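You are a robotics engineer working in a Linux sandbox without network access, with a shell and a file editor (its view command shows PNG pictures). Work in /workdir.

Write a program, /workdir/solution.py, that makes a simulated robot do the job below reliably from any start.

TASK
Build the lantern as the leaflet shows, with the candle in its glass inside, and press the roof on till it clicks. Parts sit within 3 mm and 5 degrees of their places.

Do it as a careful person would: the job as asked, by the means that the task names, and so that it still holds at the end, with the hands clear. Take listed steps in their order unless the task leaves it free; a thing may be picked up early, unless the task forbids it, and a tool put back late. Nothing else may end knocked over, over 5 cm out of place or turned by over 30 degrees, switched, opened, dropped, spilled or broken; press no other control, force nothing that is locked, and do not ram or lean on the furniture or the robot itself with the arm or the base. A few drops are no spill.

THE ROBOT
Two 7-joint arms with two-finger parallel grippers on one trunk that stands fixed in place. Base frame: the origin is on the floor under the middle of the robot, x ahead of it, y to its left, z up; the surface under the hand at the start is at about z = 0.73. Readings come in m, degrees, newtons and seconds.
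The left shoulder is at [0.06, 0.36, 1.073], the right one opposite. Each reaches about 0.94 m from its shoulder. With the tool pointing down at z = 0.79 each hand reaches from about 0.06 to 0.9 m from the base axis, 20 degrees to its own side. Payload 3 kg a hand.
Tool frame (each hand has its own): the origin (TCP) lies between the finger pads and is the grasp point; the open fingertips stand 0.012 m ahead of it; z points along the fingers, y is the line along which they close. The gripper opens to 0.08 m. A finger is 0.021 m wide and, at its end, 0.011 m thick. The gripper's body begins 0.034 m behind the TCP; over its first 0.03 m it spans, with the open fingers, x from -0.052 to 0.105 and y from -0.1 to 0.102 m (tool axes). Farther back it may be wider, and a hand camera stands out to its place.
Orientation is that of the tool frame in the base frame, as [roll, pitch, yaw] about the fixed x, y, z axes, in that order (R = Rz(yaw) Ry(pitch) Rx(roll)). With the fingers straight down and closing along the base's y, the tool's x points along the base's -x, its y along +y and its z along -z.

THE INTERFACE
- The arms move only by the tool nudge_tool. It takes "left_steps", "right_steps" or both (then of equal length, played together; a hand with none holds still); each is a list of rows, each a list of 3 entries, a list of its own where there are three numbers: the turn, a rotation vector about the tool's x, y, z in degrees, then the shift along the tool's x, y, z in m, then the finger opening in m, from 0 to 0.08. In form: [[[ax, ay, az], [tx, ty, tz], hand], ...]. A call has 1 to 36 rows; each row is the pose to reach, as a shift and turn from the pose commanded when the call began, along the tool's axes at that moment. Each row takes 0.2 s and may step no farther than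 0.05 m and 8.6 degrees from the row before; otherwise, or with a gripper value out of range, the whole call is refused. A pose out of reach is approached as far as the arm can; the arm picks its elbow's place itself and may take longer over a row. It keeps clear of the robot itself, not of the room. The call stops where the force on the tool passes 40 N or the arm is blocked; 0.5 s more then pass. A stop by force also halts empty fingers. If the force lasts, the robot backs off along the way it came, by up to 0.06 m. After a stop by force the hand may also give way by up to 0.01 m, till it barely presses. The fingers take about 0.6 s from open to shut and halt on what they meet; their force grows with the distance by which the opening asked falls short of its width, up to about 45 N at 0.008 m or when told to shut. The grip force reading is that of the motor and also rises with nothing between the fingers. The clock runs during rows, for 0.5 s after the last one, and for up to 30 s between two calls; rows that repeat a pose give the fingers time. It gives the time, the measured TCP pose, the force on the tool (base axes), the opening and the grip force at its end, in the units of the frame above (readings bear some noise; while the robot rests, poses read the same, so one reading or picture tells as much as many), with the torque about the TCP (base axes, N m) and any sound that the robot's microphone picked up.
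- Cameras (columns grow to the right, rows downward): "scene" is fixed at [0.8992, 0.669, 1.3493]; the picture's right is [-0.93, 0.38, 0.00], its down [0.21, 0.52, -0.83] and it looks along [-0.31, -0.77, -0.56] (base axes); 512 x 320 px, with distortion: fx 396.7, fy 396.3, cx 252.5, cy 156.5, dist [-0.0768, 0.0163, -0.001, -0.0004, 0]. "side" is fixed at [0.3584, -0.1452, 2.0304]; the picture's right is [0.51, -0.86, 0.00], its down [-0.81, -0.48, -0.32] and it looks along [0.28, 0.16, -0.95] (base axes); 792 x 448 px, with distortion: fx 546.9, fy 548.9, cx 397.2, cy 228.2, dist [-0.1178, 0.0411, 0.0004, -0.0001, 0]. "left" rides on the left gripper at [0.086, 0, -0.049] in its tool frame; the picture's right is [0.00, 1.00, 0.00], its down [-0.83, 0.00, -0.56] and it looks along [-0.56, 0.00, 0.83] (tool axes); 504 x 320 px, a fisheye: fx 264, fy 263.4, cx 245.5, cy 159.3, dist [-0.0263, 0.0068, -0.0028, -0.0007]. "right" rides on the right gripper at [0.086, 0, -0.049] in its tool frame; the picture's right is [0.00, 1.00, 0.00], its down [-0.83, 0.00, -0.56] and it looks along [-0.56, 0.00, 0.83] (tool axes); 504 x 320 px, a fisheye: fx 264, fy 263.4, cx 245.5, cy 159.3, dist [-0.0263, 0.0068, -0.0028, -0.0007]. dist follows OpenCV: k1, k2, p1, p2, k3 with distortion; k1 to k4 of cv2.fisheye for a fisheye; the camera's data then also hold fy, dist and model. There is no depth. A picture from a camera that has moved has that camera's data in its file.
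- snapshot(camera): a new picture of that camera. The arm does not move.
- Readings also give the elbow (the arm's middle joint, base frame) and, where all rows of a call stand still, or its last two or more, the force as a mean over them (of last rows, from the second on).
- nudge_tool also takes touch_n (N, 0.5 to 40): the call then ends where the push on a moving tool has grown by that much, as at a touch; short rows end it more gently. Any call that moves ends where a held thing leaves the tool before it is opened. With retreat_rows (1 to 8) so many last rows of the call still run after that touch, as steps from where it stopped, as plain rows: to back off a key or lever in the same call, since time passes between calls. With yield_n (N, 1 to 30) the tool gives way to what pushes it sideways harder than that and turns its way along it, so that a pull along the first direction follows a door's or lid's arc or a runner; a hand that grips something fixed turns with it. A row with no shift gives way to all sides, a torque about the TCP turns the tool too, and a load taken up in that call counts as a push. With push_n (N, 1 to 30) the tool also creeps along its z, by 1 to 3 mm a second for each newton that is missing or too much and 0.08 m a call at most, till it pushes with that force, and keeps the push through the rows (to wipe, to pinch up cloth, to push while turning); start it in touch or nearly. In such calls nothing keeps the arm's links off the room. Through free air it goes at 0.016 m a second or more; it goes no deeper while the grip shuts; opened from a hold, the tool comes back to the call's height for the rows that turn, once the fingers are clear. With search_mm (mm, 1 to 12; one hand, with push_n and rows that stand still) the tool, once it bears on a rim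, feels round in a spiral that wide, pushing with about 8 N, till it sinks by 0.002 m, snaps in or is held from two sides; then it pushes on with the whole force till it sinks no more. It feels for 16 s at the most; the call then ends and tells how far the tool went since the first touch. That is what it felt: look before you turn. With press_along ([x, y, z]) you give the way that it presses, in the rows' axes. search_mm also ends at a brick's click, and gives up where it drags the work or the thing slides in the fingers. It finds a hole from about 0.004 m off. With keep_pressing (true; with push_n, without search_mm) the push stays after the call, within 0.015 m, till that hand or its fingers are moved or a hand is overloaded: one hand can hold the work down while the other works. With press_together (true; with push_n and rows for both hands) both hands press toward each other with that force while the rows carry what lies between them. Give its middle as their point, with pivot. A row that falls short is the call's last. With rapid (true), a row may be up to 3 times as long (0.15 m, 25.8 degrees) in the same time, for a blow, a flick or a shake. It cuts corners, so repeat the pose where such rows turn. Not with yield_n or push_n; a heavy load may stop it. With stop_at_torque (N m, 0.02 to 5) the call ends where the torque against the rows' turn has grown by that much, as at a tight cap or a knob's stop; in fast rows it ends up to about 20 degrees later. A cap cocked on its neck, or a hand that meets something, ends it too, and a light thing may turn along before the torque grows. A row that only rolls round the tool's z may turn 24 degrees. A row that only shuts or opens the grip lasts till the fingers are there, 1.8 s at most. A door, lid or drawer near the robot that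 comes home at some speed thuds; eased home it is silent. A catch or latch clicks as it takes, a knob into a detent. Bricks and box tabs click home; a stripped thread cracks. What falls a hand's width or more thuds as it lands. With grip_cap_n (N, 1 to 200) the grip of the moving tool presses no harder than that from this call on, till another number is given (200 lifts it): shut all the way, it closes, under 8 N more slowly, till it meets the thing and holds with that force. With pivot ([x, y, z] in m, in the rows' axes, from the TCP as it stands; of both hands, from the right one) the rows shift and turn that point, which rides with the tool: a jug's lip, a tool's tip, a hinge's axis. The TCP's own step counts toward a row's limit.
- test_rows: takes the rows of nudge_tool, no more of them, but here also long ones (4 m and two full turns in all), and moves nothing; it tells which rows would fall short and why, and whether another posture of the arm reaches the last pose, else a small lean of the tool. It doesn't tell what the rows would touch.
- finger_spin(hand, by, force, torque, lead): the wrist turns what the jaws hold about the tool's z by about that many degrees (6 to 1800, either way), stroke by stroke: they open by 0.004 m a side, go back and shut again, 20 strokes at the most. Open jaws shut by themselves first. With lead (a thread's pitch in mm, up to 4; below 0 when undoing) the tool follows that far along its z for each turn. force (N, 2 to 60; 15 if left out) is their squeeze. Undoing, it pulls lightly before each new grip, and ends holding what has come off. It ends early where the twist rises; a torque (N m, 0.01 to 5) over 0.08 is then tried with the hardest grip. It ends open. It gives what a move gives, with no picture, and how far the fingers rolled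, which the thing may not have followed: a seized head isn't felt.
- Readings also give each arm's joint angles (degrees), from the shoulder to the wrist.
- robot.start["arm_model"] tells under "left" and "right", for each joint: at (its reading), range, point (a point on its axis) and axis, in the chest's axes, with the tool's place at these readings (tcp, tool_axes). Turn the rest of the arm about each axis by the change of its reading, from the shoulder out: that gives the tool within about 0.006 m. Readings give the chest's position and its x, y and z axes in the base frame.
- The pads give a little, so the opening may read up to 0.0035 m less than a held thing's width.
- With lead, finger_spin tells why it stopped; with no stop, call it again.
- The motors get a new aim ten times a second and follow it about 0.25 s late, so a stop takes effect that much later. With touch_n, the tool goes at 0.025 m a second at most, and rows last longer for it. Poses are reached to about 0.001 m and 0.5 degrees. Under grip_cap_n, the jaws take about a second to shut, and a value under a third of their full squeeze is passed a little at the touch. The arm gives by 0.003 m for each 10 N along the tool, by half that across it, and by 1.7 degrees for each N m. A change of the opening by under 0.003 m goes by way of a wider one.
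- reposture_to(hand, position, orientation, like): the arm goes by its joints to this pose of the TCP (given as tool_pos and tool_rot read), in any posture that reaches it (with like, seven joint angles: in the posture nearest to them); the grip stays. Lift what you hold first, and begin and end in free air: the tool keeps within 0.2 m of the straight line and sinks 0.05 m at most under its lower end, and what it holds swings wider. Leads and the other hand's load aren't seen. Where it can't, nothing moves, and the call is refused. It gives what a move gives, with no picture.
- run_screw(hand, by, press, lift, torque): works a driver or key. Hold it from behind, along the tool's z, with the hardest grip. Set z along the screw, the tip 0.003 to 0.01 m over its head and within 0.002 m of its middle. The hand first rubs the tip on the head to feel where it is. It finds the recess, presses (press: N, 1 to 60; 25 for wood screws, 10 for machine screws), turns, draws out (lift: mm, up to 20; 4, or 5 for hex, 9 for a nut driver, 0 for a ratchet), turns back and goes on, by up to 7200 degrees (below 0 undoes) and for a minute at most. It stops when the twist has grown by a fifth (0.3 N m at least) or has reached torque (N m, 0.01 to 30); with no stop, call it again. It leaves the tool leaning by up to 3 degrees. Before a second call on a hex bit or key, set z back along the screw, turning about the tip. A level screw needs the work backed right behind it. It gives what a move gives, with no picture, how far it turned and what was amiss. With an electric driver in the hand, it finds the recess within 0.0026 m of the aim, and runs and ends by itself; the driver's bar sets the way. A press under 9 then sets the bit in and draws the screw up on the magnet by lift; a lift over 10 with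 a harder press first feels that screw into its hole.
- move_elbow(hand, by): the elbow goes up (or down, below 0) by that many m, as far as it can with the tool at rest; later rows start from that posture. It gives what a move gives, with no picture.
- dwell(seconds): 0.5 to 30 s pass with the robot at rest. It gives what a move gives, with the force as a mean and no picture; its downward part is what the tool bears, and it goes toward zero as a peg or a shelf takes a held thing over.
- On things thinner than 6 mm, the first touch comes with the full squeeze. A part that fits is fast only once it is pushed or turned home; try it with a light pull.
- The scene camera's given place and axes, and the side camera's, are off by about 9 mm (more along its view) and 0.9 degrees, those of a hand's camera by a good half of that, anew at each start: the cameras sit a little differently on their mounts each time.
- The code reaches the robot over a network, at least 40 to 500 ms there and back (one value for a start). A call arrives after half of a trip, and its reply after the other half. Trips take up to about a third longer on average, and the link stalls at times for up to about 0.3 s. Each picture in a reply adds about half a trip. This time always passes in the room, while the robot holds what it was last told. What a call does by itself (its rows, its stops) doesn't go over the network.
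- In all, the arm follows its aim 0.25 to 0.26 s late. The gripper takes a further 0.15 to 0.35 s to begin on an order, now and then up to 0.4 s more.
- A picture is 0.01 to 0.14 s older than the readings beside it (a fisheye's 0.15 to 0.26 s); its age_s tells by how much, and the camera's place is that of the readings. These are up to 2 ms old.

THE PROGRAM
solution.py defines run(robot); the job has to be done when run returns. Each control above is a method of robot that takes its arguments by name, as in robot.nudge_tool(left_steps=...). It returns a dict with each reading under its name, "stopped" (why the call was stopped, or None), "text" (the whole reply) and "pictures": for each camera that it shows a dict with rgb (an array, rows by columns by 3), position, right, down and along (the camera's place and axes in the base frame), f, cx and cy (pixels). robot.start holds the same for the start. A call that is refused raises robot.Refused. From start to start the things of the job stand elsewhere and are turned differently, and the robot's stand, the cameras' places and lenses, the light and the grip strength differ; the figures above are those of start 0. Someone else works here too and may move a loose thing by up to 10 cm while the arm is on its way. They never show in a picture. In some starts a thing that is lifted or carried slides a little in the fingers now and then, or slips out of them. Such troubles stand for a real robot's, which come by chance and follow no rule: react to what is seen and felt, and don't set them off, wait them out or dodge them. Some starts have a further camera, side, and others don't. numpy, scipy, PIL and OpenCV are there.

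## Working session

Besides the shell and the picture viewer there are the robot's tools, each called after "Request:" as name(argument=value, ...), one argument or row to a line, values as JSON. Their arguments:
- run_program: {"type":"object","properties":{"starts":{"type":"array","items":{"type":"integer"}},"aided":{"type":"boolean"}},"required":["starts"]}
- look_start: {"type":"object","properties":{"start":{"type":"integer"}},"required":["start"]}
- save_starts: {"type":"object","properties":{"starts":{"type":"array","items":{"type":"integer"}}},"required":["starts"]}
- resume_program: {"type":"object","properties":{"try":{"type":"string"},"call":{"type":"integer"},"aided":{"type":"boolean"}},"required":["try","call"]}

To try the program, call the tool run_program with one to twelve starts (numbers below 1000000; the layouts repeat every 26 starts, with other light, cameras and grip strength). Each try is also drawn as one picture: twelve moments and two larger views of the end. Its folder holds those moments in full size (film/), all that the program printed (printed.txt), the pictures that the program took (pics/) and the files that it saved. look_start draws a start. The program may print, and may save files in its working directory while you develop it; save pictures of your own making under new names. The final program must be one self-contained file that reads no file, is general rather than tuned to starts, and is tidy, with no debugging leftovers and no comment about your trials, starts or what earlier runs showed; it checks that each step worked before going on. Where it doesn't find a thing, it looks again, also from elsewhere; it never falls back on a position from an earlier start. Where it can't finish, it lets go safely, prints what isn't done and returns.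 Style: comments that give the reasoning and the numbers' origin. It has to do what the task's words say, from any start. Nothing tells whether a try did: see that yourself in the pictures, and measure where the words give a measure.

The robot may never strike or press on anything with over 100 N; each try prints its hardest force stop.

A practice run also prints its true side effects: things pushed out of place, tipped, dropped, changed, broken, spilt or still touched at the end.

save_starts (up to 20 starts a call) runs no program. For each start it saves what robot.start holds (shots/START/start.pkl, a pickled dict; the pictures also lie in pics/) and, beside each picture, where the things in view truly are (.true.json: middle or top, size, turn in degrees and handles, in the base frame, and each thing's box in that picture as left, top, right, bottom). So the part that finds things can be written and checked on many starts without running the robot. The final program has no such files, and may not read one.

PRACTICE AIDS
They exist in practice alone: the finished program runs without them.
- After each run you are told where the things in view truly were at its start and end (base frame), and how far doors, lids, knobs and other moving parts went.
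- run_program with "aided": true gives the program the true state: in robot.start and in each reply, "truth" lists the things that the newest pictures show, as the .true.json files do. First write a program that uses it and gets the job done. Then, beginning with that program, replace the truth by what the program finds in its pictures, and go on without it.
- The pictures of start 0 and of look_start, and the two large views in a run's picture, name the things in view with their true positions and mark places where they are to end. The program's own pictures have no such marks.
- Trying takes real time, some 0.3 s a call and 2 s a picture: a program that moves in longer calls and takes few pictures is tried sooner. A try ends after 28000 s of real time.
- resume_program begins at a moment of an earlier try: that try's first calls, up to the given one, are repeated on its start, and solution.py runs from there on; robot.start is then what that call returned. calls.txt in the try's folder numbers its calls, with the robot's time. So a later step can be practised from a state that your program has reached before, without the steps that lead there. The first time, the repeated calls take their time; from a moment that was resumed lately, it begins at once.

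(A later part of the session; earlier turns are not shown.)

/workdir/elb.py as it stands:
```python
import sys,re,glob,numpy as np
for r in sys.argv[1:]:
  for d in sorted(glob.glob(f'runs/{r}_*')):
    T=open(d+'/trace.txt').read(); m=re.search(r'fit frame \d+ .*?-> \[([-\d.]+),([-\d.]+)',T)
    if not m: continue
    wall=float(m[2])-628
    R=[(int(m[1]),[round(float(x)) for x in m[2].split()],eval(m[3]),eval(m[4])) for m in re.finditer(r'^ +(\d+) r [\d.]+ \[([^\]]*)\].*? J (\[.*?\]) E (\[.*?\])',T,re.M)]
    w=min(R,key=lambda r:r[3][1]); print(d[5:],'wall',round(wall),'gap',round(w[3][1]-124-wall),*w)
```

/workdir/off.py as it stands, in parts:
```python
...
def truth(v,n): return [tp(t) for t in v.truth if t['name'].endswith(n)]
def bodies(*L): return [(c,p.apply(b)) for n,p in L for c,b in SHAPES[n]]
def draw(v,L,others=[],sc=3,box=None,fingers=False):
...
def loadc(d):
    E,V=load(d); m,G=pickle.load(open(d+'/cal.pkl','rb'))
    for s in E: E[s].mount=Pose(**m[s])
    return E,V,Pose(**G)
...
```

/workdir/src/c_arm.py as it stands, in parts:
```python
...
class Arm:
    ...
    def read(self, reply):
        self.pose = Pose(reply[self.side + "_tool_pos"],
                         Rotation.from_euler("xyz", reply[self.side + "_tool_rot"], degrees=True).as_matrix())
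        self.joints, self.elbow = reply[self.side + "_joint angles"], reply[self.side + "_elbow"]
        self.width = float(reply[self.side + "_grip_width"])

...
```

Request:
run_program(
  starts=[1,3,10,17,22,33],
  aided=true,
)

```text
start 1: the program ran to its end; ended at 638 s after 427 calls; force stops 0; side effects: none; picture: runs/030_start1/film.png
truly, at the start (base frame, m): amber votive glass middle [0.7, -0.199, 0.759], turned 40.0 degrees; striped votive candle middle [0.832, 0.007, 0.77], turned -44.0 degrees; lantern pane middle [0.765, 0.317, 0.783], turned 0.0 degrees; lantern pane middle [0.765, 0.217, 0.783], turned 0.0 degrees; lantern pane middle [0.765, 0.267, 0.783], turned 0.0 degrees; lantern pane middle [0.765, 0.167, 0.783], turned 0.0 degrees; lantern roof middle [0.819, -0.21, 0.77], turned 136.0 degrees; lantern frame middle [0.73, 0.03, 0.79], turned -90.0 degrees; lantern board middle [0.785, 0.03, 0.743], turned -90.0 degrees
truly, at the end (base frame, m): amber votive glass middle [0.731, 0.03, 0.771], turned 40.0 degrees; striped votive candle middle [0.73, 0.029, 0.787], turned -75.0 degrees; lantern pane middle [0.77, 0.03, 0.795], turned -90.0 degrees; lantern pane middle [0.731, -0.008, 0.795], turned 0.0 degrees; lantern pane middle [0.692, 0.031, 0.795], turned -90.0 degrees; lantern pane middle [0.731, 0.07, 0.795], turned 0.0 degrees; lantern roof middle [0.731, 0.03, 0.865], turned 90.0 degrees
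  > 106 slide_frame left s9.2 pick y-0 l0 put y-0 [-30.0,0.0,0.0]y0.0t0.0
  > 122 set_aside candle[832.0,6.9,739.0]y0.4t0.0 left s4.2 pick y170 l20 put y-120 [715.0,-80.0,739.0]y0.0t0.0
  > 185 slide_frame left s15.0 pick y-1 l0 put y-0 [30.0,-0.0,-0.0]y0.0t0.0
The lantern is built and its roof has clicked on.
t 637.9 cpu 82

start 3: the program ran to its end; ended at 536 s after 363 calls; force stops 0; side effects: none; picture: runs/030_start3/film.png
truly, at the start (base frame, m): amber votive glass middle [0.592, -0.158, 0.759], turned -54.0 degrees; striped votive candle middle [0.794, -0.093, 0.77], turned 70.0 degrees; lantern pane middle [0.715, 0.267, 0.783], turned 0.0 degrees; lantern pane middle [0.715, 0.167, 0.783], turned 0.0 degrees; lantern pane middle [0.715, 0.217, 0.783], turned 0.0 degrees; lantern pane middle [0.715, 0.117, 0.783], turned 0.0 degrees; lantern roof middle [0.728, -0.258, 0.77], turned -112.0 degrees; lantern frame middle [0.68, -0.02, 0.79], turned -90.0 degrees; lantern board middle [0.735, -0.02, 0.743], turned -90.0 degrees
truly, at the end (base frame, m): amber votive glass middle [0.68, -0.02, 0.771], turned -65.0 degrees; striped votive candle middle [0.68, -0.019, 0.787], turned 67.0 degrees; lantern pane middle [0.719, -0.02, 0.795], turned -90.0 degrees; lantern pane middle [0.681, -0.06, 0.795], turned 0.0 degrees; lantern pane middle [0.642, -0.02, 0.795], turned -90.0 degrees; lantern pane middle [0.68, 0.019, 0.795], turned 0.0 degrees; lantern roof middle [0.68, -0.02, 0.865], turned -89.0 degrees; lantern frame middle [0.68, -0.02, 0.79], turned -90.0 degrees
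The lantern is built and its roof has clicked on.
t 536.1 cpu 50

start 10: the program ran to its end; ended at 537 s after 347 calls; force stops 0; side effects: none; picture: runs/030_start10/film.png
truly, at the start (base frame, m): amber votive glass middle [0.769, -0.098, 0.759], turned 176.0 degrees; striped votive candle middle [0.617, -0.246, 0.77], turned 70.0 degrees; lantern pane middle [0.715, 0.267, 0.783], turned 0.0 degrees; lantern pane middle [0.715, 0.167, 0.783], turned 0.0 degrees; lantern pane middle [0.715, 0.217, 0.783], turned 0.0 degrees; lantern pane middle [0.715, 0.117, 0.783], turned 0.0 degrees; lantern roof middle [0.826, -0.261, 0.77], turned -125.0 degrees; lantern frame middle [0.68, -0.02, 0.79], turned -90.0 degrees; lantern board middle [0.735, -0.02, 0.743], turned -90.0 degrees
truly, at the end (base frame, m): amber votive glass middle [0.681, -0.019, 0.771], turned -167.0 degrees; lantern pane middle [0.719, -0.019, 0.795], turned -90.0 degrees; lantern pane middle [0.68, -0.059, 0.795], turned 0.0 degrees; lantern pane middle [0.641, -0.02, 0.795], turned -90.0 degrees; lantern pane middle [0.679, 0.019, 0.795], turned 0.0 degrees; lantern roof middle [0.68, -0.02, 0.865], turned -89.0 degrees; lantern frame middle [0.68, -0.02, 0.79], turned -90.0 degrees
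The lantern is built and its roof has clicked on.
t 536.5 cpu 50

start 17: the program ran to its end; ended at 563 s after 333 calls; force stops 0; side effects: none; picture: runs/030_start17/film.png
truly, at the start (base frame, m): amber votive glass middle [0.812, -0.258, 0.759], turned -131.0 degrees; striped votive candle middle [0.659, -0.305, 0.77], turned 141.0 degrees; lantern pane middle [0.715, 0.267, 0.783], turned 0.0 degrees; lantern pane middle [0.715, 0.167, 0.783], turned 0.0 degrees; lantern pane middle [0.715, 0.217, 0.783], turned 0.0 degrees; lantern pane middle [0.715, 0.117, 0.783], turned 0.0 degrees; lantern roof middle [0.819, -0.087, 0.77], turned 174.0 degrees; lantern frame middle [0.68, -0.02, 0.79], turned -90.0 degrees
truly, at the end (base frame, m): amber votive glass middle [0.68, -0.02, 0.771], turned -134.0 degrees; striped votive candle middle [0.681, -0.019, 0.787], turned 140.0 degrees; lantern pane middle [0.719, -0.02, 0.795], turned -90.0 degrees; lantern pane middle [0.68, -0.059, 0.795], turned 0.0 degrees; lantern pane middle [0.64, -0.021, 0.795], turned -90.0 degrees; lantern pane middle [0.679, 0.019, 0.795], turned 0.0 degrees; lantern roof middle [0.68, -0.02, 0.865], turned 180.0 degrees; lantern frame middle [0.68, -0.02, 0.79], turned -90.0 degrees
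The lantern is built and its roof has clicked on.
t 563.3 cpu 49

start 22: the program ran to its end; ended at 546 s after 346 calls; force stops 0; side effects: none; picture: runs/030_start22/film.png
truly, at the start (base frame, m): amber votive glass middle [0.589, -0.03, 0.759], turned 93.0 degrees; striped votive candle middle [0.783, 0.045, 0.77], turned -27.0 degrees; lantern pane middle [0.715, 0.367, 0.783], turned 0.0 degrees; lantern pane middle [0.715, 0.267, 0.783], turned 0.0 degrees; lantern pane middle [0.715, 0.317, 0.783], turned 0.0 degrees; lantern pane middle [0.715, 0.217, 0.783], turned 0.0 degrees; lantern roof middle [0.722, -0.19, 0.77], turned 0.0 degrees; lantern frame middle [0.68, 0.08, 0.79], turned -90.0 degrees; lantern board middle [0.735, 0.08, 0.743], turned -90.0 degrees
truly, at the end (base frame, m): amber votive glass middle [0.681, 0.08, 0.771], turned 76.0 degrees; striped votive candle middle [0.68, 0.081, 0.787], turned -7.0 degrees; lantern pane middle [0.719, 0.08, 0.795], turned -90.0 degrees; lantern pane middle [0.679, 0.041, 0.795], turned 0.0 degrees; lantern pane middle [0.641, 0.079, 0.795], turned -90.0 degrees; lantern pane middle [0.68, 0.119, 0.795], turned 0.0 degrees; lantern roof middle [0.68, 0.08, 0.865], turned 0.0 degrees; lantern frame middle [0.68, 0.08, 0.79], turned -90.0 degrees; lantern board middle [0.735, 0.08, 0.743], turned -90.0 degrees
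The lantern is built and its roof has clicked on.
t 546.3 cpu 50

start 33: the program ran to its end; ended at 772 s after 469 calls; force stops 0; side effects: none; picture: runs/030_start33/film.png
truly, at the start (base frame, m): amber votive glass middle [0.651, -0.226, 0.759], turned 146.0 degrees; striped votive candle middle [0.778, -0.196, 0.77], turned 135.0 degrees; lantern pane middle [0.715, 0.317, 0.783], turned 0.0 degrees; lantern pane middle [0.715, 0.217, 0.783], turned 0.0 degrees; lantern pane middle [0.715, 0.267, 0.783], turned 0.0 degrees; lantern pane middle [0.715, 0.167, 0.783], turned 0.0 degrees; lantern roof middle [0.837, 0.002, 0.77], turned -9.0 degrees; lantern frame middle [0.68, 0.03, 0.79], turned -90.0 degrees; lantern board middle [0.735, 0.03, 0.743], turned -90.0 degrees
truly, at the end (base frame, m): amber votive glass middle [0.68, 0.03, 0.771], turned 148.0 degrees; striped votive candle middle [0.68, 0.03, 0.787], turned -84.0 degrees; lantern pane middle [0.719, 0.03, 0.795], turned -90.0 degrees; lantern pane middle [0.681, -0.009, 0.795], turned 0.0 degrees; lantern pane middle [0.641, 0.03, 0.795], turned -90.0 degrees; lantern pane middle [0.68, 0.068, 0.795], turned 0.0 degrees; lantern roof middle [0.68, 0.03, 0.865], turned 0.0 degrees; lantern frame middle [0.68, 0.03, 0.79], turned -90.0 degrees; lantern board middle [0.735, 0.03, 0.743], turned -90.0 degrees
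  @ 137 Looking again: the candle has left the fingers
  > 182 set_aside candle[679.5,35.1,786.9]y0.2t36.4 right s2.3 pick y93 l13 put y-45 [685.0,-80.0,739.0]y0.0t0.0
  unwind 187 left [ -1.  -3.   0. 156.   0.  26.  -4.] [-12.  -3.  11. 156.   1.  26.  -2.] [460. 370. 880.]
The lantern is built and its roof has clicked on.
t 772.4 cpu 113
```

```bash
cd /workdir; python elb.py 030; for s in 1 3 10 17 22 33; do echo "--- $s"; awk '/== insert/{p=($4 ~ /^glass|^candle/)} p&&/fit (glass|candle|frame) 2/{print}' runs/030_start$s/trace.txt | sed -E 's/\[[-0-9.,]+\]y[-0-9.]+t[0-9.]+ ->//' | cut -c1-140; done
```

```text
030_start1 wall -598 gap 105 425 [481, -341, 932] [14, -8, -11, 151, -2, 37, 7] [98, -369, 1398]
030_start10 wall -648 gap 147 209 [499, -204, 1091] [18, -23, -1, 145, 14, 41, -36] [14, -377, 1392]
030_start17 wall -648 gap 145 206 [498, -202, 1089] [19, -23, -1, 146, 13, 41, -36] [14, -379, 1398]
030_start22 wall -548 gap 60 1 [459, -370, 878] [3, -3, -4, 156, 0, 26, -1] [124, -364, 1392]
030_start3 wall -648 gap 144 213 [495, -202, 1088] [20, -24, -2, 146, 13, 40, -35] [14, -380, 1395]
030_start33 wall -598 gap 91 335 [496, -156, 1091] [26, -21, -3, 144, 10, 39, -29] [31, -383, 1398]
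--- 1
   fit glass 2 (0.5, 0.4, 5, 0.3, 0.7, 0.3)  [729.8,32.0,785.0]y0.1t0.7 q0.56 err [-0.1  0.8 -0. ] 0.2s
   fit glass 2 (3, 0.5, 8, 0.4, 6, 0.3)  [732.7,31.4,784.1]y0.1t0.8 q0.57 err [ 2.4  0.3 -0.9] 0.2s
   fit glass 2 (1.5, 0.5, 2, 0.4, 2, 0.3)  [729.9,32.2,784.6]y0.1t1.2 q0.65 err [ 0.2  0.9 -0.4] 0.2s
   fit frame 2 (3, 3, 0.1, 0.01, 0.01, 2)  [730.2,30.1,739.0]y-0.1t0.0 q0.92 err [0.2 0.1 0. ] 0.5s
   fit frame 2 (3, 3, 0.1, 0.01, 0.01, 2)  [729.9,30.4,739.1]y-0.1t0.0 q0.97 err [-0.1  0.4  0.1] 0.6s
   fit glass 2 (1.5, 1.5, 3, 2, 2, 2)  [729.3,29.8,751.6]y-0.1t0.4 q0.43 err [-1.6 -0.3  0.6] 0.3s
   fit candle 2 (0.5, 0.4, 5, 0.3, 0.7, 0.3)  [701.6,31.9,817.2]y-0.4t0.1 q0.80 err [ 0.6 -0.2 -0.3] 0.1s
   fit candle 2 (3, 0.5, 8, 0.4, 6, 0.3)  [701.0,31.9,817.2]y-0.4t1.0 q0.78 err [ 0.5 -0.2 -0.3] 0.1s
   fit candle 2 (1.5, 0.5, 2, 0.4, 2, 0.3)  [700.9,31.9,817.2]y-0.4t1.1 q0.78 err [ 0.5 -0.2 -0.3] 0.1s
   fit frame 2 (3, 3, 0.1, 0.01, 0.01, 2)  [701.5,30.5,739.1]y-0.7t0.0 q0.96 err [ 0.5 -0.5  0.1] 0.6s
   fit frame 2 (3, 3, 0.1, 0.01, 0.01, 2)  [701.5,30.5,739.1]y-0.7t0.0 q0.97 err [ 0.5 -0.5  0.1] 0.7s
   fit candle 2 (1.5, 1.5, 3, 2, 2, 2)  [700.9,29.9,756.7]y-0.8t0.7 q0.62 err [-0.3  0.6  0.2] 0.1s
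--- 3
   fit glass 2 (0.5, 0.4, 5, 0.3, 0.7, 0.3)  [679.1,-20.8,787.3]y-0.1t0.5 q0.55 err [-1.1  0.1  0.3] 0.2s
   fit glass 2 (3, 0.5, 8, 0.4, 6, 0.3)  [680.0,-21.2,785.3]y-0.1t1.3 q0.57 err [ 0.5 -0.2 -1.7] 0.2s
   fit glass 2 (1.5, 0.5, 2, 0.4, 2, 0.3)  [679.9,-21.2,785.3]y-0.1t1.4 q0.58 err [ 0.4 -0.2 -1.7] 0.2s
   fit frame 2 (3, 3, 0.1, 0.01, 0.01, 2)  [679.7,-20.0,739.0]y-0.1t0.0 q0.95 err [-0.3 -0.   0. ] 0.4s
   fit frame 2 (3, 3, 0.1, 0.01, 0.01, 2)  [680.1,-20.0,739.0]y-0.1t0.0 q0.96 err [ 0.1 -0.   0. ] 0.4s
   fit glass 2 (1.5, 1.5, 3, 2, 2, 2)  [680.0,-20.4,750.8]y-0.1t0.2 q0.44 err [ 0.  -0.4 -0.2] 0.2s
   fit candle 2 (0.5, 0.4, 5, 0.3, 0.7, 0.3)  [679.3,-20.9,815.3]y-0.1t0.1 q0.71 err [-0.8  0.1 -0.2] 0.1s
   fit candle 2 (3, 0.5, 8, 0.4, 6, 0.3)  [678.9,-20.9,815.4]y-0.1t0.4 q0.74 err [-0.9  0.1 -0.1] 0.1s
   fit candle 2 (1.5, 0.5, 2, 0.4, 2, 0.3)  [678.9,-20.9,815.3]y-0.1t0.5 q0.74 err [-0.9  0.1 -0.2] 0.1s
   fit frame 2 (3, 3, 0.1, 0.01, 0.01, 2)  [679.8,-20.0,739.0]y-0.1t0.0 q0.92 err [-0.2 -0.  -0. ] 0.5s
   fit frame 2 (3, 3, 0.1, 0.01, 0.01, 2)  [679.9,-20.0,739.0]y-0.1t0.0 q0.96 err [-0.1  0.  -0. ] 0.4s
   fit candle 2 (1.5, 1.5, 3, 2, 2, 2)  [679.7,-19.6,756.0]y-0.1t0.4 q0.62 err [-0.3 -0.4 -0.5] 0.1s
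--- 10
   fit glass 2 (0.5, 0.4, 5, 0.3, 0.7, 0.3)  [679.9,-18.2,784.9]y-0.1t1.1 q0.46 err [ 0.3  0.8 -0.1] 0.3s
   fit glass 2 (3, 0.5, 8, 0.4, 6, 0.3)  [685.0,-18.8,785.4]y-0.1t3.8 q0.55 err [3.7 0.2 0.4] 0.3s
   fit glass 2 (1.5, 0.5, 2, 0.4, 2, 0.3)  [685.3,-18.9,785.3]y-0.1t3.9 q0.54 err [3.9 0.2 0.3] 0.3s
   fit frame 2 (3, 3, 0.1, 0.01, 0.01, 2)  [680.2,-20.2,739.0]y-0.0t0.0 q0.94 err [ 0.2 -0.2  0. ] 0.7s
   fit frame 2 (3, 3, 0.1, 0.01, 0.01, 2)  [679.9,-19.9,739.0]y-0.1t0.0 q0.97 err [-0.1  0.1 -0. ] 0.6s
   fit glass 2 (1.5, 1.5, 3, 2, 2, 2)  [680.2,-19.4,750.8]y-0.1t0.5 q0.42 err [-0.7 -0.3 -0.2] 0.3s
   fit candle 2 (0.5, 0.4, 5, 0.3, 0.7, 0.3)  [679.3,-19.8,817.2]y-0.2t0.2 q0.70 err [-0.8  0.2 -0.3] 0.1s
   fit candle 2 (3, 0.5, 8, 0.4, 6, 0.3)  [679.3,-19.9,817.0]y-0.2t0.3 q0.74 err [-0.5  0.2 -0.5] 0.1s
   fit candle 2 (1.5, 0.5, 2, 0.4, 2, 0.3)  [679.3,-19.9,816.9]y-0.2t0.3 q0.75 err [-0.5  0.2 -0.6] 0.1s
   fit frame 2 (3, 3, 0.1, 0.01, 0.01, 2)  [679.9,-20.1,738.9]y-0.0t0.0 q0.95 err [-0.1 -0.1 -0.1] 0.6s
   fit frame 2 (3, 3, 0.1, 0.01, 0.01, 2)  [679.9,-19.8,738.9]y-0.1t0.0 q0.97 err [-0.1  0.2 -0.1] 0.7s
   fit candle 2 (1.5, 1.5, 3, 2, 2, 2)  [680.6,-20.0,756.7]y-0.1t0.8 q0.63 err [-1.   0.1  0.2] 0.1s
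--- 17
   fit glass 2 (0.5, 0.4, 5, 0.3, 0.7, 0.3)  [679.7,-19.4,784.9]y0.0t1.1 q0.51 err [ 0.1 -0.4 -0.1] 0.2s
   fit glass 2 (3, 0.5, 8, 0.4, 6, 0.3)  [679.6,-19.4,784.9]y0.0t1.4 q0.54 err [ 0.1 -0.4 -0.1] 0.2s
   fit glass 2 (1.5, 0.5, 2, 0.4, 2, 0.3)  [679.6,-19.4,784.9]y0.0t1.5 q0.54 err [ 0.2 -0.4 -0.1] 0.3s
   fit frame 2 (3, 3, 0.1, 0.01, 0.01, 2)  [680.3,-19.6,739.0]y0.0t0.0 q0.88 err [0.3 0.4 0. ] 0.5s
   fit frame 2 (3, 3, 0.1, 0.01, 0.01, 2)  [680.1,-20.0,739.0]y-0.1t0.0 q0.97 err [0.1 0.  0. ] 0.5s
   fit glass 2 (1.5, 1.5, 3, 2, 2, 2)  [680.0,-20.0,750.3]y-0.1t0.2 q0.49 err [ 0.  -0.1 -0.7] 0.2s
   fit candle 2 (0.5, 0.4, 5, 0.3, 0.7, 0.3)  [680.1,-19.9,816.0]y-0.0t0.1 q0.62 err [0.2 0.  0.5] 0.1s
   fit candle 2 (3, 0.5, 8, 0.4, 6, 0.3)  [679.5,-19.9,816.0]y-0.0t1.4 q0.70 err [0.2 0.  0.5] 0.1s
   fit candle 2 (1.5, 0.5, 2, 0.4, 2, 0.3)  [679.4,-19.9,816.1]y-0.0t1.5 q0.73 err [0.2 0.  0.5] 0.1s
   fit frame 2 (3, 3, 0.1, 0.01, 0.01, 2)  [680.0,-19.8,739.0]y-0.0t0.0 q0.90 err [-0.   0.2  0. ] 0.6s
   fit frame 2 (3, 3, 0.1, 0.01, 0.01, 2)  [680.1,-19.7,739.0]y-0.1t0.0 q0.97 err [0.1 0.3 0. ] 0.5s
   fit candle 2 (1.5, 1.5, 3, 2, 2, 2)  [680.4,-19.3,757.1]y-0.1t0.4 q0.64 err [-0.4 -0.2  0.6] 0.1s
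--- 22
   fit glass 2 (0.5, 0.4, 5, 0.3, 0.7, 0.3)  [678.6,80.0,785.4]y-0.2t0.2 q0.40 err [-0.4  1.   0.4] 0.2s
   fit glass 2 (3, 0.5, 8, 0.4, 6, 0.3)  [682.6,79.3,786.3]y-0.2t4.6 q0.50 err [2.  0.4 1.3] 0.2s
   fit glass 2 (1.5, 0.5, 2, 0.4, 2, 0.3)  [682.6,79.3,786.3]y-0.2t4.7 q0.50 err [2.  0.4 1.3] 0.3s
   fit frame 2 (3, 3, 0.1, 0.01, 0.01, 2)  [679.9,80.0,739.0]y-0.0t0.0 q0.89 err [-0.1  0.   0. ] 0.5s
   fit frame 2 (3, 3, 0.1, 0.01, 0.01, 2)  [680.0,79.9,739.0]y-0.1t0.0 q0.91 err [ 0.  -0.1  0. ] 0.5s
   fit glass 2 (1.5, 1.5, 3, 2, 2, 2)  [680.1,79.8,751.3]y-0.1t0.4 q0.42 err [-0.8 -0.2  0.3] 0.3s
   fit candle 2 (0.5, 0.4, 5, 0.3, 0.7, 0.3)  [680.4,79.7,815.7]y-0.2t0.0 q0.74 err [ 0.4 -0.3  0.2] 0.1s
   fit candle 2 (3, 0.5, 8, 0.4, 6, 0.3)  [680.0,79.7,815.8]y-0.2t0.3 q0.73 err [ 0.2 -0.3  0.3] 0.1s
   fit candle 2 (1.5, 0.5, 2, 0.4, 2, 0.3)  [680.0,79.7,815.8]y-0.2t0.3 q0.72 err [ 0.2 -0.3  0.3] 0.1s
   fit frame 2 (3, 3, 0.1, 0.01, 0.01, 2)  [680.2,79.8,739.0]y-0.1t0.0 q0.87 err [ 0.2 -0.2  0. ] 0.7s
   fit frame 2 (3, 3, 0.1, 0.01, 0.01, 2)  [680.0,80.0,739.0]y-0.0t0.0 q0.93 err [0. 0. 0.] 0.7s
   fit candle 2 (1.5, 1.5, 3, 2, 2, 2)  [680.1,80.7,756.4]y-0.0t0.6 q0.54 err [ 0.1 -0.  -0.1] 0.1s
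--- 33
   fit glass 2 (0.5, 0.4, 5, 0.3, 0.7, 0.3)  [679.6,30.1,784.8]y0.1t0.4 q0.43 err [-0.5 -0.9  0.8] 0.3s
   fit glass 2 (3, 0.5, 8, 0.4, 6, 0.3)  [684.7,30.1,783.2]y0.1t3.5 q0.57 err [ 3.5 -0.8 -0.8] 0.3s
   fit glass 2 (1.5, 0.5, 2, 0.4, 2, 0.3)  [685.1,29.9,783.0]y0.1t3.6 q0.58 err [ 3.9 -1.  -1. ] 0.3s
   fit frame 2 (3, 3, 0.1, 0.01, 0.01, 2)  [680.2,29.9,739.0]y0.0t0.0 q0.93 err [ 0.2 -0.1 -0. ] 0.6s
   fit frame 2 (3, 3, 0.1, 0.01, 0.01, 2)  [680.0,30.1,739.0]y-0.1t0.0 q0.97 err [-0.   0.1 -0. ] 0.5s
   fit glass 2 (1.5, 1.5, 3, 2, 2, 2)  [680.4,29.9,750.8]y-0.1t0.5 q0.45 err [-0.5 -0.3 -0.2] 0.2s
   fit candle 2 (0.5, 0.4, 5, 0.3, 0.7, 0.3)  [680.9,29.5,815.4]y-0.1t0.1 q0.76 err [-0.1  0.4 -0.1] 0.1s
   fit candle 2 (3, 0.5, 8, 0.4, 6, 0.3)  [680.5,29.5,815.7]y-0.1t0.1 q0.74 err [-0.5  0.4  0.2] 0.1s
   fit candle 2 (1.5, 0.5, 2, 0.4, 2, 0.3)  [680.5,29.5,815.7]y-0.1t0.1 q0.73 err [-0.5  0.4  0.2] 0.1s
   fit frame 2 (3, 3, 0.1, 0.01, 0.01, 2)  [680.1,30.0,739.0]y-0.0t0.0 q0.93 err [ 0.1 -0.   0. ] 0.5s
   fit frame 2 (3, 3, 0.1, 0.01, 0.01, 2)  [680.1,30.0,739.0]y-0.1t0.0 q0.97 err [0.1 0.  0. ] 0.4s
   fit candle 2 (1.5, 1.5, 3, 2, 2, 2)  [679.8,30.3,756.3]y-0.1t0.3 q0.62 err [-0.3  0.2 -0.2] 0.1s
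```

```bash
cd /workdir && grep -n "" runs/030_start33/trace.txt | awk -F: '/== insert.*candle/{p=1} p{print; n++} n>45{exit}' | sed -E 's/ J \[.*\] E \[[-0-9, ]+\]//' | cut -c1-260
```

```text
149:== insert 175.8 candle[777.8,-196.1,739.0]y1.2t0.0 right s15.0 pick y1 l0 put y-0 [680.0,30.1,761.5]y-0.1t0.0 
150:      111 r 180.2 [ 778.1 -195.5  835.7] F [-0.1, 0.2, -0.1] w 0.0481 0.1  
151:      112 r 181.5 [ 778.  -195.3  835.7] F [0.4, 0.2, 0.1] w 0.0481 0.1  
152:    shot 21 right 
153:   fit candle 1 (3, 3, 0.1, 0.01, 0.01, 3) [777.8,-196.1,739.0]y1.2t0.0 -> [777.6,-195.9,739.0]y1.3t0.0 q0.92 err [-0.4  0.1 -0.5] 0.1s
154:== grip 181.5  candle  
155:      114 r 183.8 [ 777.2 -195.6  810.8] F [0.4, 1.1, 0.9] w 0.0481 0.2  
156:      115 r 184.9 [ 777.9 -194.9  812.1] F [0.6, -0.6, -0.2] w 0.0481 0.0  
157:      116 r 186.0 [ 777.8 -196.5  812. ] F [0.9, 0.4, 0.7] w 0.0481 0.1  
158:      117 r 187.1 [ 776.9 -195.7  812.1] F [0.4, 0.3, 0.0] w 0.0481 0.1  
159:      118 r 188.2 [ 778.5 -195.7  811.9] F [-0.2, 0.7, 0.6] w 0.0481 0.0  
160:      119 r 189.3 [ 777.5 -195.9  812. ] F [0.4, -0.7, -0.4] w 0.0481 0.1  
161:      120 r 190.4 [ 777.5 -196.   812. ] F [-0.8, -0.4, -0.4] w 0.0481 0.1  
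162:      121 r 192.3 [ 777.3 -195.9  786.3] F [0.7, -0.5, -0.3] w 0.0481 0.0  
163:      122 r 193.4 [ 778.3 -196.2  786.4] F [0.1, -0.2, -0.3] w 0.0481 0.1  
164:      123 r 194.5 [ 778.3 -196.2  786.4] F [0.5, -0.8, 0.5] w 0.0481 0.1  
165:      124 r 195.6 [ 776.6 -196.3  785.6] F [0.3, 0.2, 0.4] w 0.0481 0.1  
166:      125 r 196.7 [ 777.5 -195.9  785.9] F [-0.1, 0.4, 0.5] w 0.0481 0.1  
167:      126 r 198.7 [ 777.6 -196.   785.9] F [-0.6, -0.1, 0.2] w 0.0334 21.5  
168:      127 r 200.0 [ 777.2 -196.1  807.2] F [0.8, 0.1, 0.4] w 0.0037 0.0  candle[778,-197,770]y132t1
169:      128 r 204.6 [678.8  31.2 863.6] F [0.5, 0.4, -0.1] w 0.0027 21.3  candle[680,31,826]y131t1
170:== line_up 204.6  candle  right s15.0 pick y1 l0 put y-0 [680.0,30.1,761.5]y-0.1t0.0 
171:    test every row is in reach
172:      130 l 207.0 [ 511.3  216.3 1041. ] F [-0.3, 0.2, 0.6] w 0.0801 0.1  candle[680,32,826]y131t1
173:      131 l 208.1 [ 520.   191.9 1066.6] F [-0.1, 0.1, 0.3] w 0.0801 0.0  
174:      132 l 209.4 [ 520.   191.8 1066.9] F [0.7, 0.2, 0.3] w 0.0801 0.0  
175:    shot 22 left 
176:      134 l 211.9 [468.4 344.  908.6] F [-0.6, 0.3, 0.0] w 0.0801 0.1  candle[680,32,826]y131t2
177:      135 l 213.0 [459.8 369.9 881. ] F [0.6, -0.7, 0.0] w 0.0801 0.0  
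178:      136 r 214.3 [678.8  31.3 863.5] F [-0.2, 0.7, -0.7] w 0.0027 22.4  
179:    shot 23 right 
180:SETBACK the candle has left the fingers
181:== let_go 214.3
182:== release 214.3 
183:      138 r 216.9 [678.8  31.3 863.5] F [-0.4, -1.3, -0.3] w 0.0147 0.0  glass[681,29,771]y148t0 candle[684,18,811]y143t36
184:      139 r 218.4 [679.5  30.1 913.3] F [0.0, 0.0, -0.7] w 0.0147 0.0  
185:== survey 218.4 1
186:      140 r 221.9 [ 460.4 -372.2  880. ] F [0.0, 0.0, 0.6] w 0.0147 0.1  
187:      141 l 224.2 [ 613.1  430.2 1018.3] F [0.1, 0.4, 0.5] w 0.0801 0.1  
188:      142 l 225.5 [ 613.   430.3 1018.1] F [-0.2, -0.2, -0.2] w 0.0801 0.1  
189:    shot 24 left 
190:      144 l 228.0 [ 732.8  300.1 1016.9] F [0.5, -1.1, 0.5] w 0.0801 0.0  
191:      145 l 229.3 [ 732.9  300.4 1017.1] F [-0.5, -1.5, -0.9] w 0.0801 0.1  
192:    shot 25 left 
193:      147 l 232.2 [ 713.1   60.5 1016.8] F [-0.2, 0.7, -0.4] w 0.0801 0.1  
194:      148 l 233.5 [ 712.8   60.4 1016.8] F [0.5, -0.3, 0.8] w 0.0801 0.1  
```

```bash
cd /workdir && grep -n "shot\|line_up" runs/030_start33/trace.txt | sed -n 15,22p | cut -c1-150; cat > t16.py <<'EOF'
exec(open('off.py').read())
ims=[]
for d in sys.argv[1:]:
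    E,V,G=loadc(d)
    L=open(d+'/trace.txt').read().split('\n'); i=next(k for k,l in enumerate(L) if l.startswith('== line_up') and 'glass' in l)
    n=[int(l.split()[1]) for l in L[i:] if l.startswith('    shot')][:2]
    for k in n:
        v=V[k]; g=truth(V[n[1]],'glass')[0]
        ims.append(draw(v,[('glass',g)],bodies(('frame',G)),sc=4,box=110 if k==n[0] else 200))
ims=[cv2.resize(i,(480,480)) for i in ims]
cv2.imwrite('v/a.png',np.vstack([np.hstack(ims[0::2]),np.hstack(ims[1::2])]))
EOF
python t16.py runs/030_start33 runs/030_start10 runs/030_start22
```

```text
60:    shot 14 left 
64:    shot 15 left 
94:    shot 16 right 
110:== line_up 140.5  glass  right s15.0 pick y-0 l0 put y-0 [680.0,30.0,770.0]y-0.1t0.0 
115:    shot 17 left 
119:    shot 18 right 
141:    shot 19 left 
145:    shot 20 right 
```

View /workdir/v/a.png

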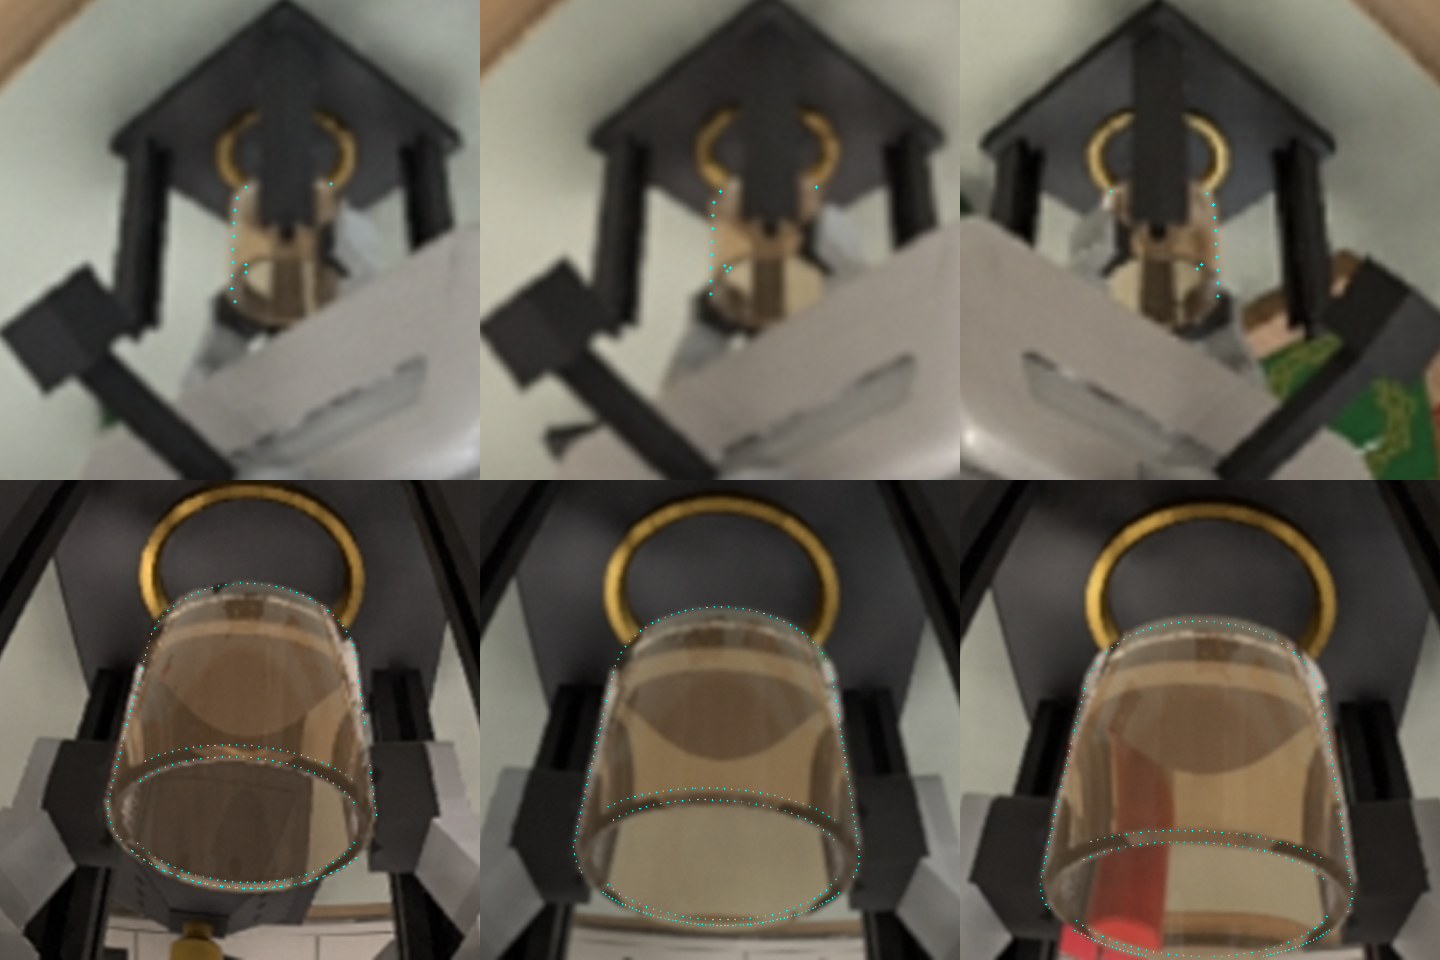

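```bash
cd /workdir && cat slides.py; python slides.py 2>&1 | tail -70 | cut -c1-170
```

```text
import sys,re,glob,numpy as np,collections
cnt=collections.Counter()
for d in sorted(glob.glob('runs/0*_start*')):
    try: L=open(d+'/trace.txt').read().split('\n')
    except: continue
    out=[];cur=None;first=False
    for l in L:
        m=re.match(r'== (insert|set_aside) [\d.]+ ([a-z]+)',l)
        if m: cur=m[2]; first=True; cnt[cur]+=1; out.append(cur[:2] if m[1]=='insert' else cur[:2].upper())
        if l.startswith('== line_up') and first: first='now'
        m=re.match(r' +fit (\w+) 2 \(.*?\) \[(.*?)\]y(\S+?)t(\S+) -> \[(.*?)\]y(\S+?)t(\S+) q',l)
        if m and first=='now' and m[1]!='frame':
            first=False; dz=eval(m[5])[2]-eval(m[2])[2]
            if abs(dz)>1.6 or float(m[7])>2: out[-1]+=f'({dz:.0f},t{float(m[7]):.0f})'
        if 'left the tool' in l and out: out[-1]+='[OUT '+re.search(r'row \d+',l)[0]+' z'+l.split(']')[0].split()[-1]+']'
    if any('(' in o or '[' in o for o in out): print(d[5:],' '.join(out))
    cnt['runs']+=bool(out)
print(cnt)
014_start19 gl ca re re gr gr ro ro[OUT row 7 z919.3][OUT row 7 zone] ro ro ro[OUT row 11 z888.4]
016_start1 gl[OUT row 4 z869.7][OUT row 4 zone] gl gl gl[OUT row 2 z806.8]
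016_start33 gl gl gl gl gl gl[OUT row 8 z915.9][OUT row 8 zone]
017_start19 gl(-1,t3) ca re re(-7,t0) gr gr ro
017_start33 gl(-2,t2) ca re re(-5,t1) gr gr ro
019_start10 gl gl ca ca re(-2,t0) re gr gr ro
019_start3 gl gl ca ca(-7,t0) re re(-5,t0) gr(-7,t0) gr ro
019_start4 gl gl ca ca re re gr gr(-6,t0) ro
020_start17 gl[OUT row 7 z906.2] gl ca CA ca re re re re
020_start3 gl gl[OUT row 3 z804.7] gl ca
020_start4 gl ca CA ca(-3,t0) re re re re re re re
022_start1 gl CA CA ca re re gr(-3,t0) gr ro
022_start2 GL gl[OUT row 10 z916.9] GL CA RO CA RO CA gl
022_start23 GL gl ca re re gr(-4,t0) gr ro
024_start1 gl CA ca re re gr(-5,t1) gr ro
024_start17 gl gl ca[OUT row 7 z911.7] ca re(-6,t0) re gr gr(-16,t0) ro
024_start19 gl ca[OUT row 10 z919.8] ca re(-5,t0) re gr gr ro
024_start2 GL gl ca re(-6,t0) re gr gr(-2,t0) ro
024_start21 gl gl ca re(-6,t0) re(-4,t0) gr gr ro
024_start3 gl ca re(-6,t0) re gr gr ro
024_start33 gl gl ca re re(-3,t0) gr gr(-6,t1) ro[OUT row 7 z911.9] ro
025_start10 gl[OUT row 3 z799.1] gl[OUT row 9 z912.3] GL GL GL GL GL GL GL gl gl ca CA CA ca ca ca ca ca ca ca
025_start5 gl GL gl(-3,t0) ca CA ca ca ca ca ca(-3,t0) ca ca(-3,t0)
026_start5 gl GL gl ca CA ca[OUT row 10 z920.6] CA CA ca
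027_start1 gl[OUT row 9 z910.9] GL gl CA ca re re gr gr ro
027_start12 gl gl ca re re gr gr(-14,t1) ro
027_start18 GL gl CA ca re re gr gr ro(-4,t1)
027_start21 gl ca re re gr gr(-7,t0) ro
027_start3 gl[OUT row 3 z799.5] gl ca[OUT row 9 z920.9] ca re re(-6,t0) gr gr ro
028_start12 gl GL gl ca CA[OUT row 3 z785.6] CA CA ca
029_start1 gl GL[OUT row 8 z894.9]
030_start10 gl ca re re gr gr(-14,t0) ro
030_start17 gl ca re re gr gr ro(-6,t0)
030_start3 gl ca re(-4,t0) re gr gr ro
Counter({'candle': 198, 'glass': 182, 'red': 141, 'green': 110, 'runs': 94, 'roof': 65})
```

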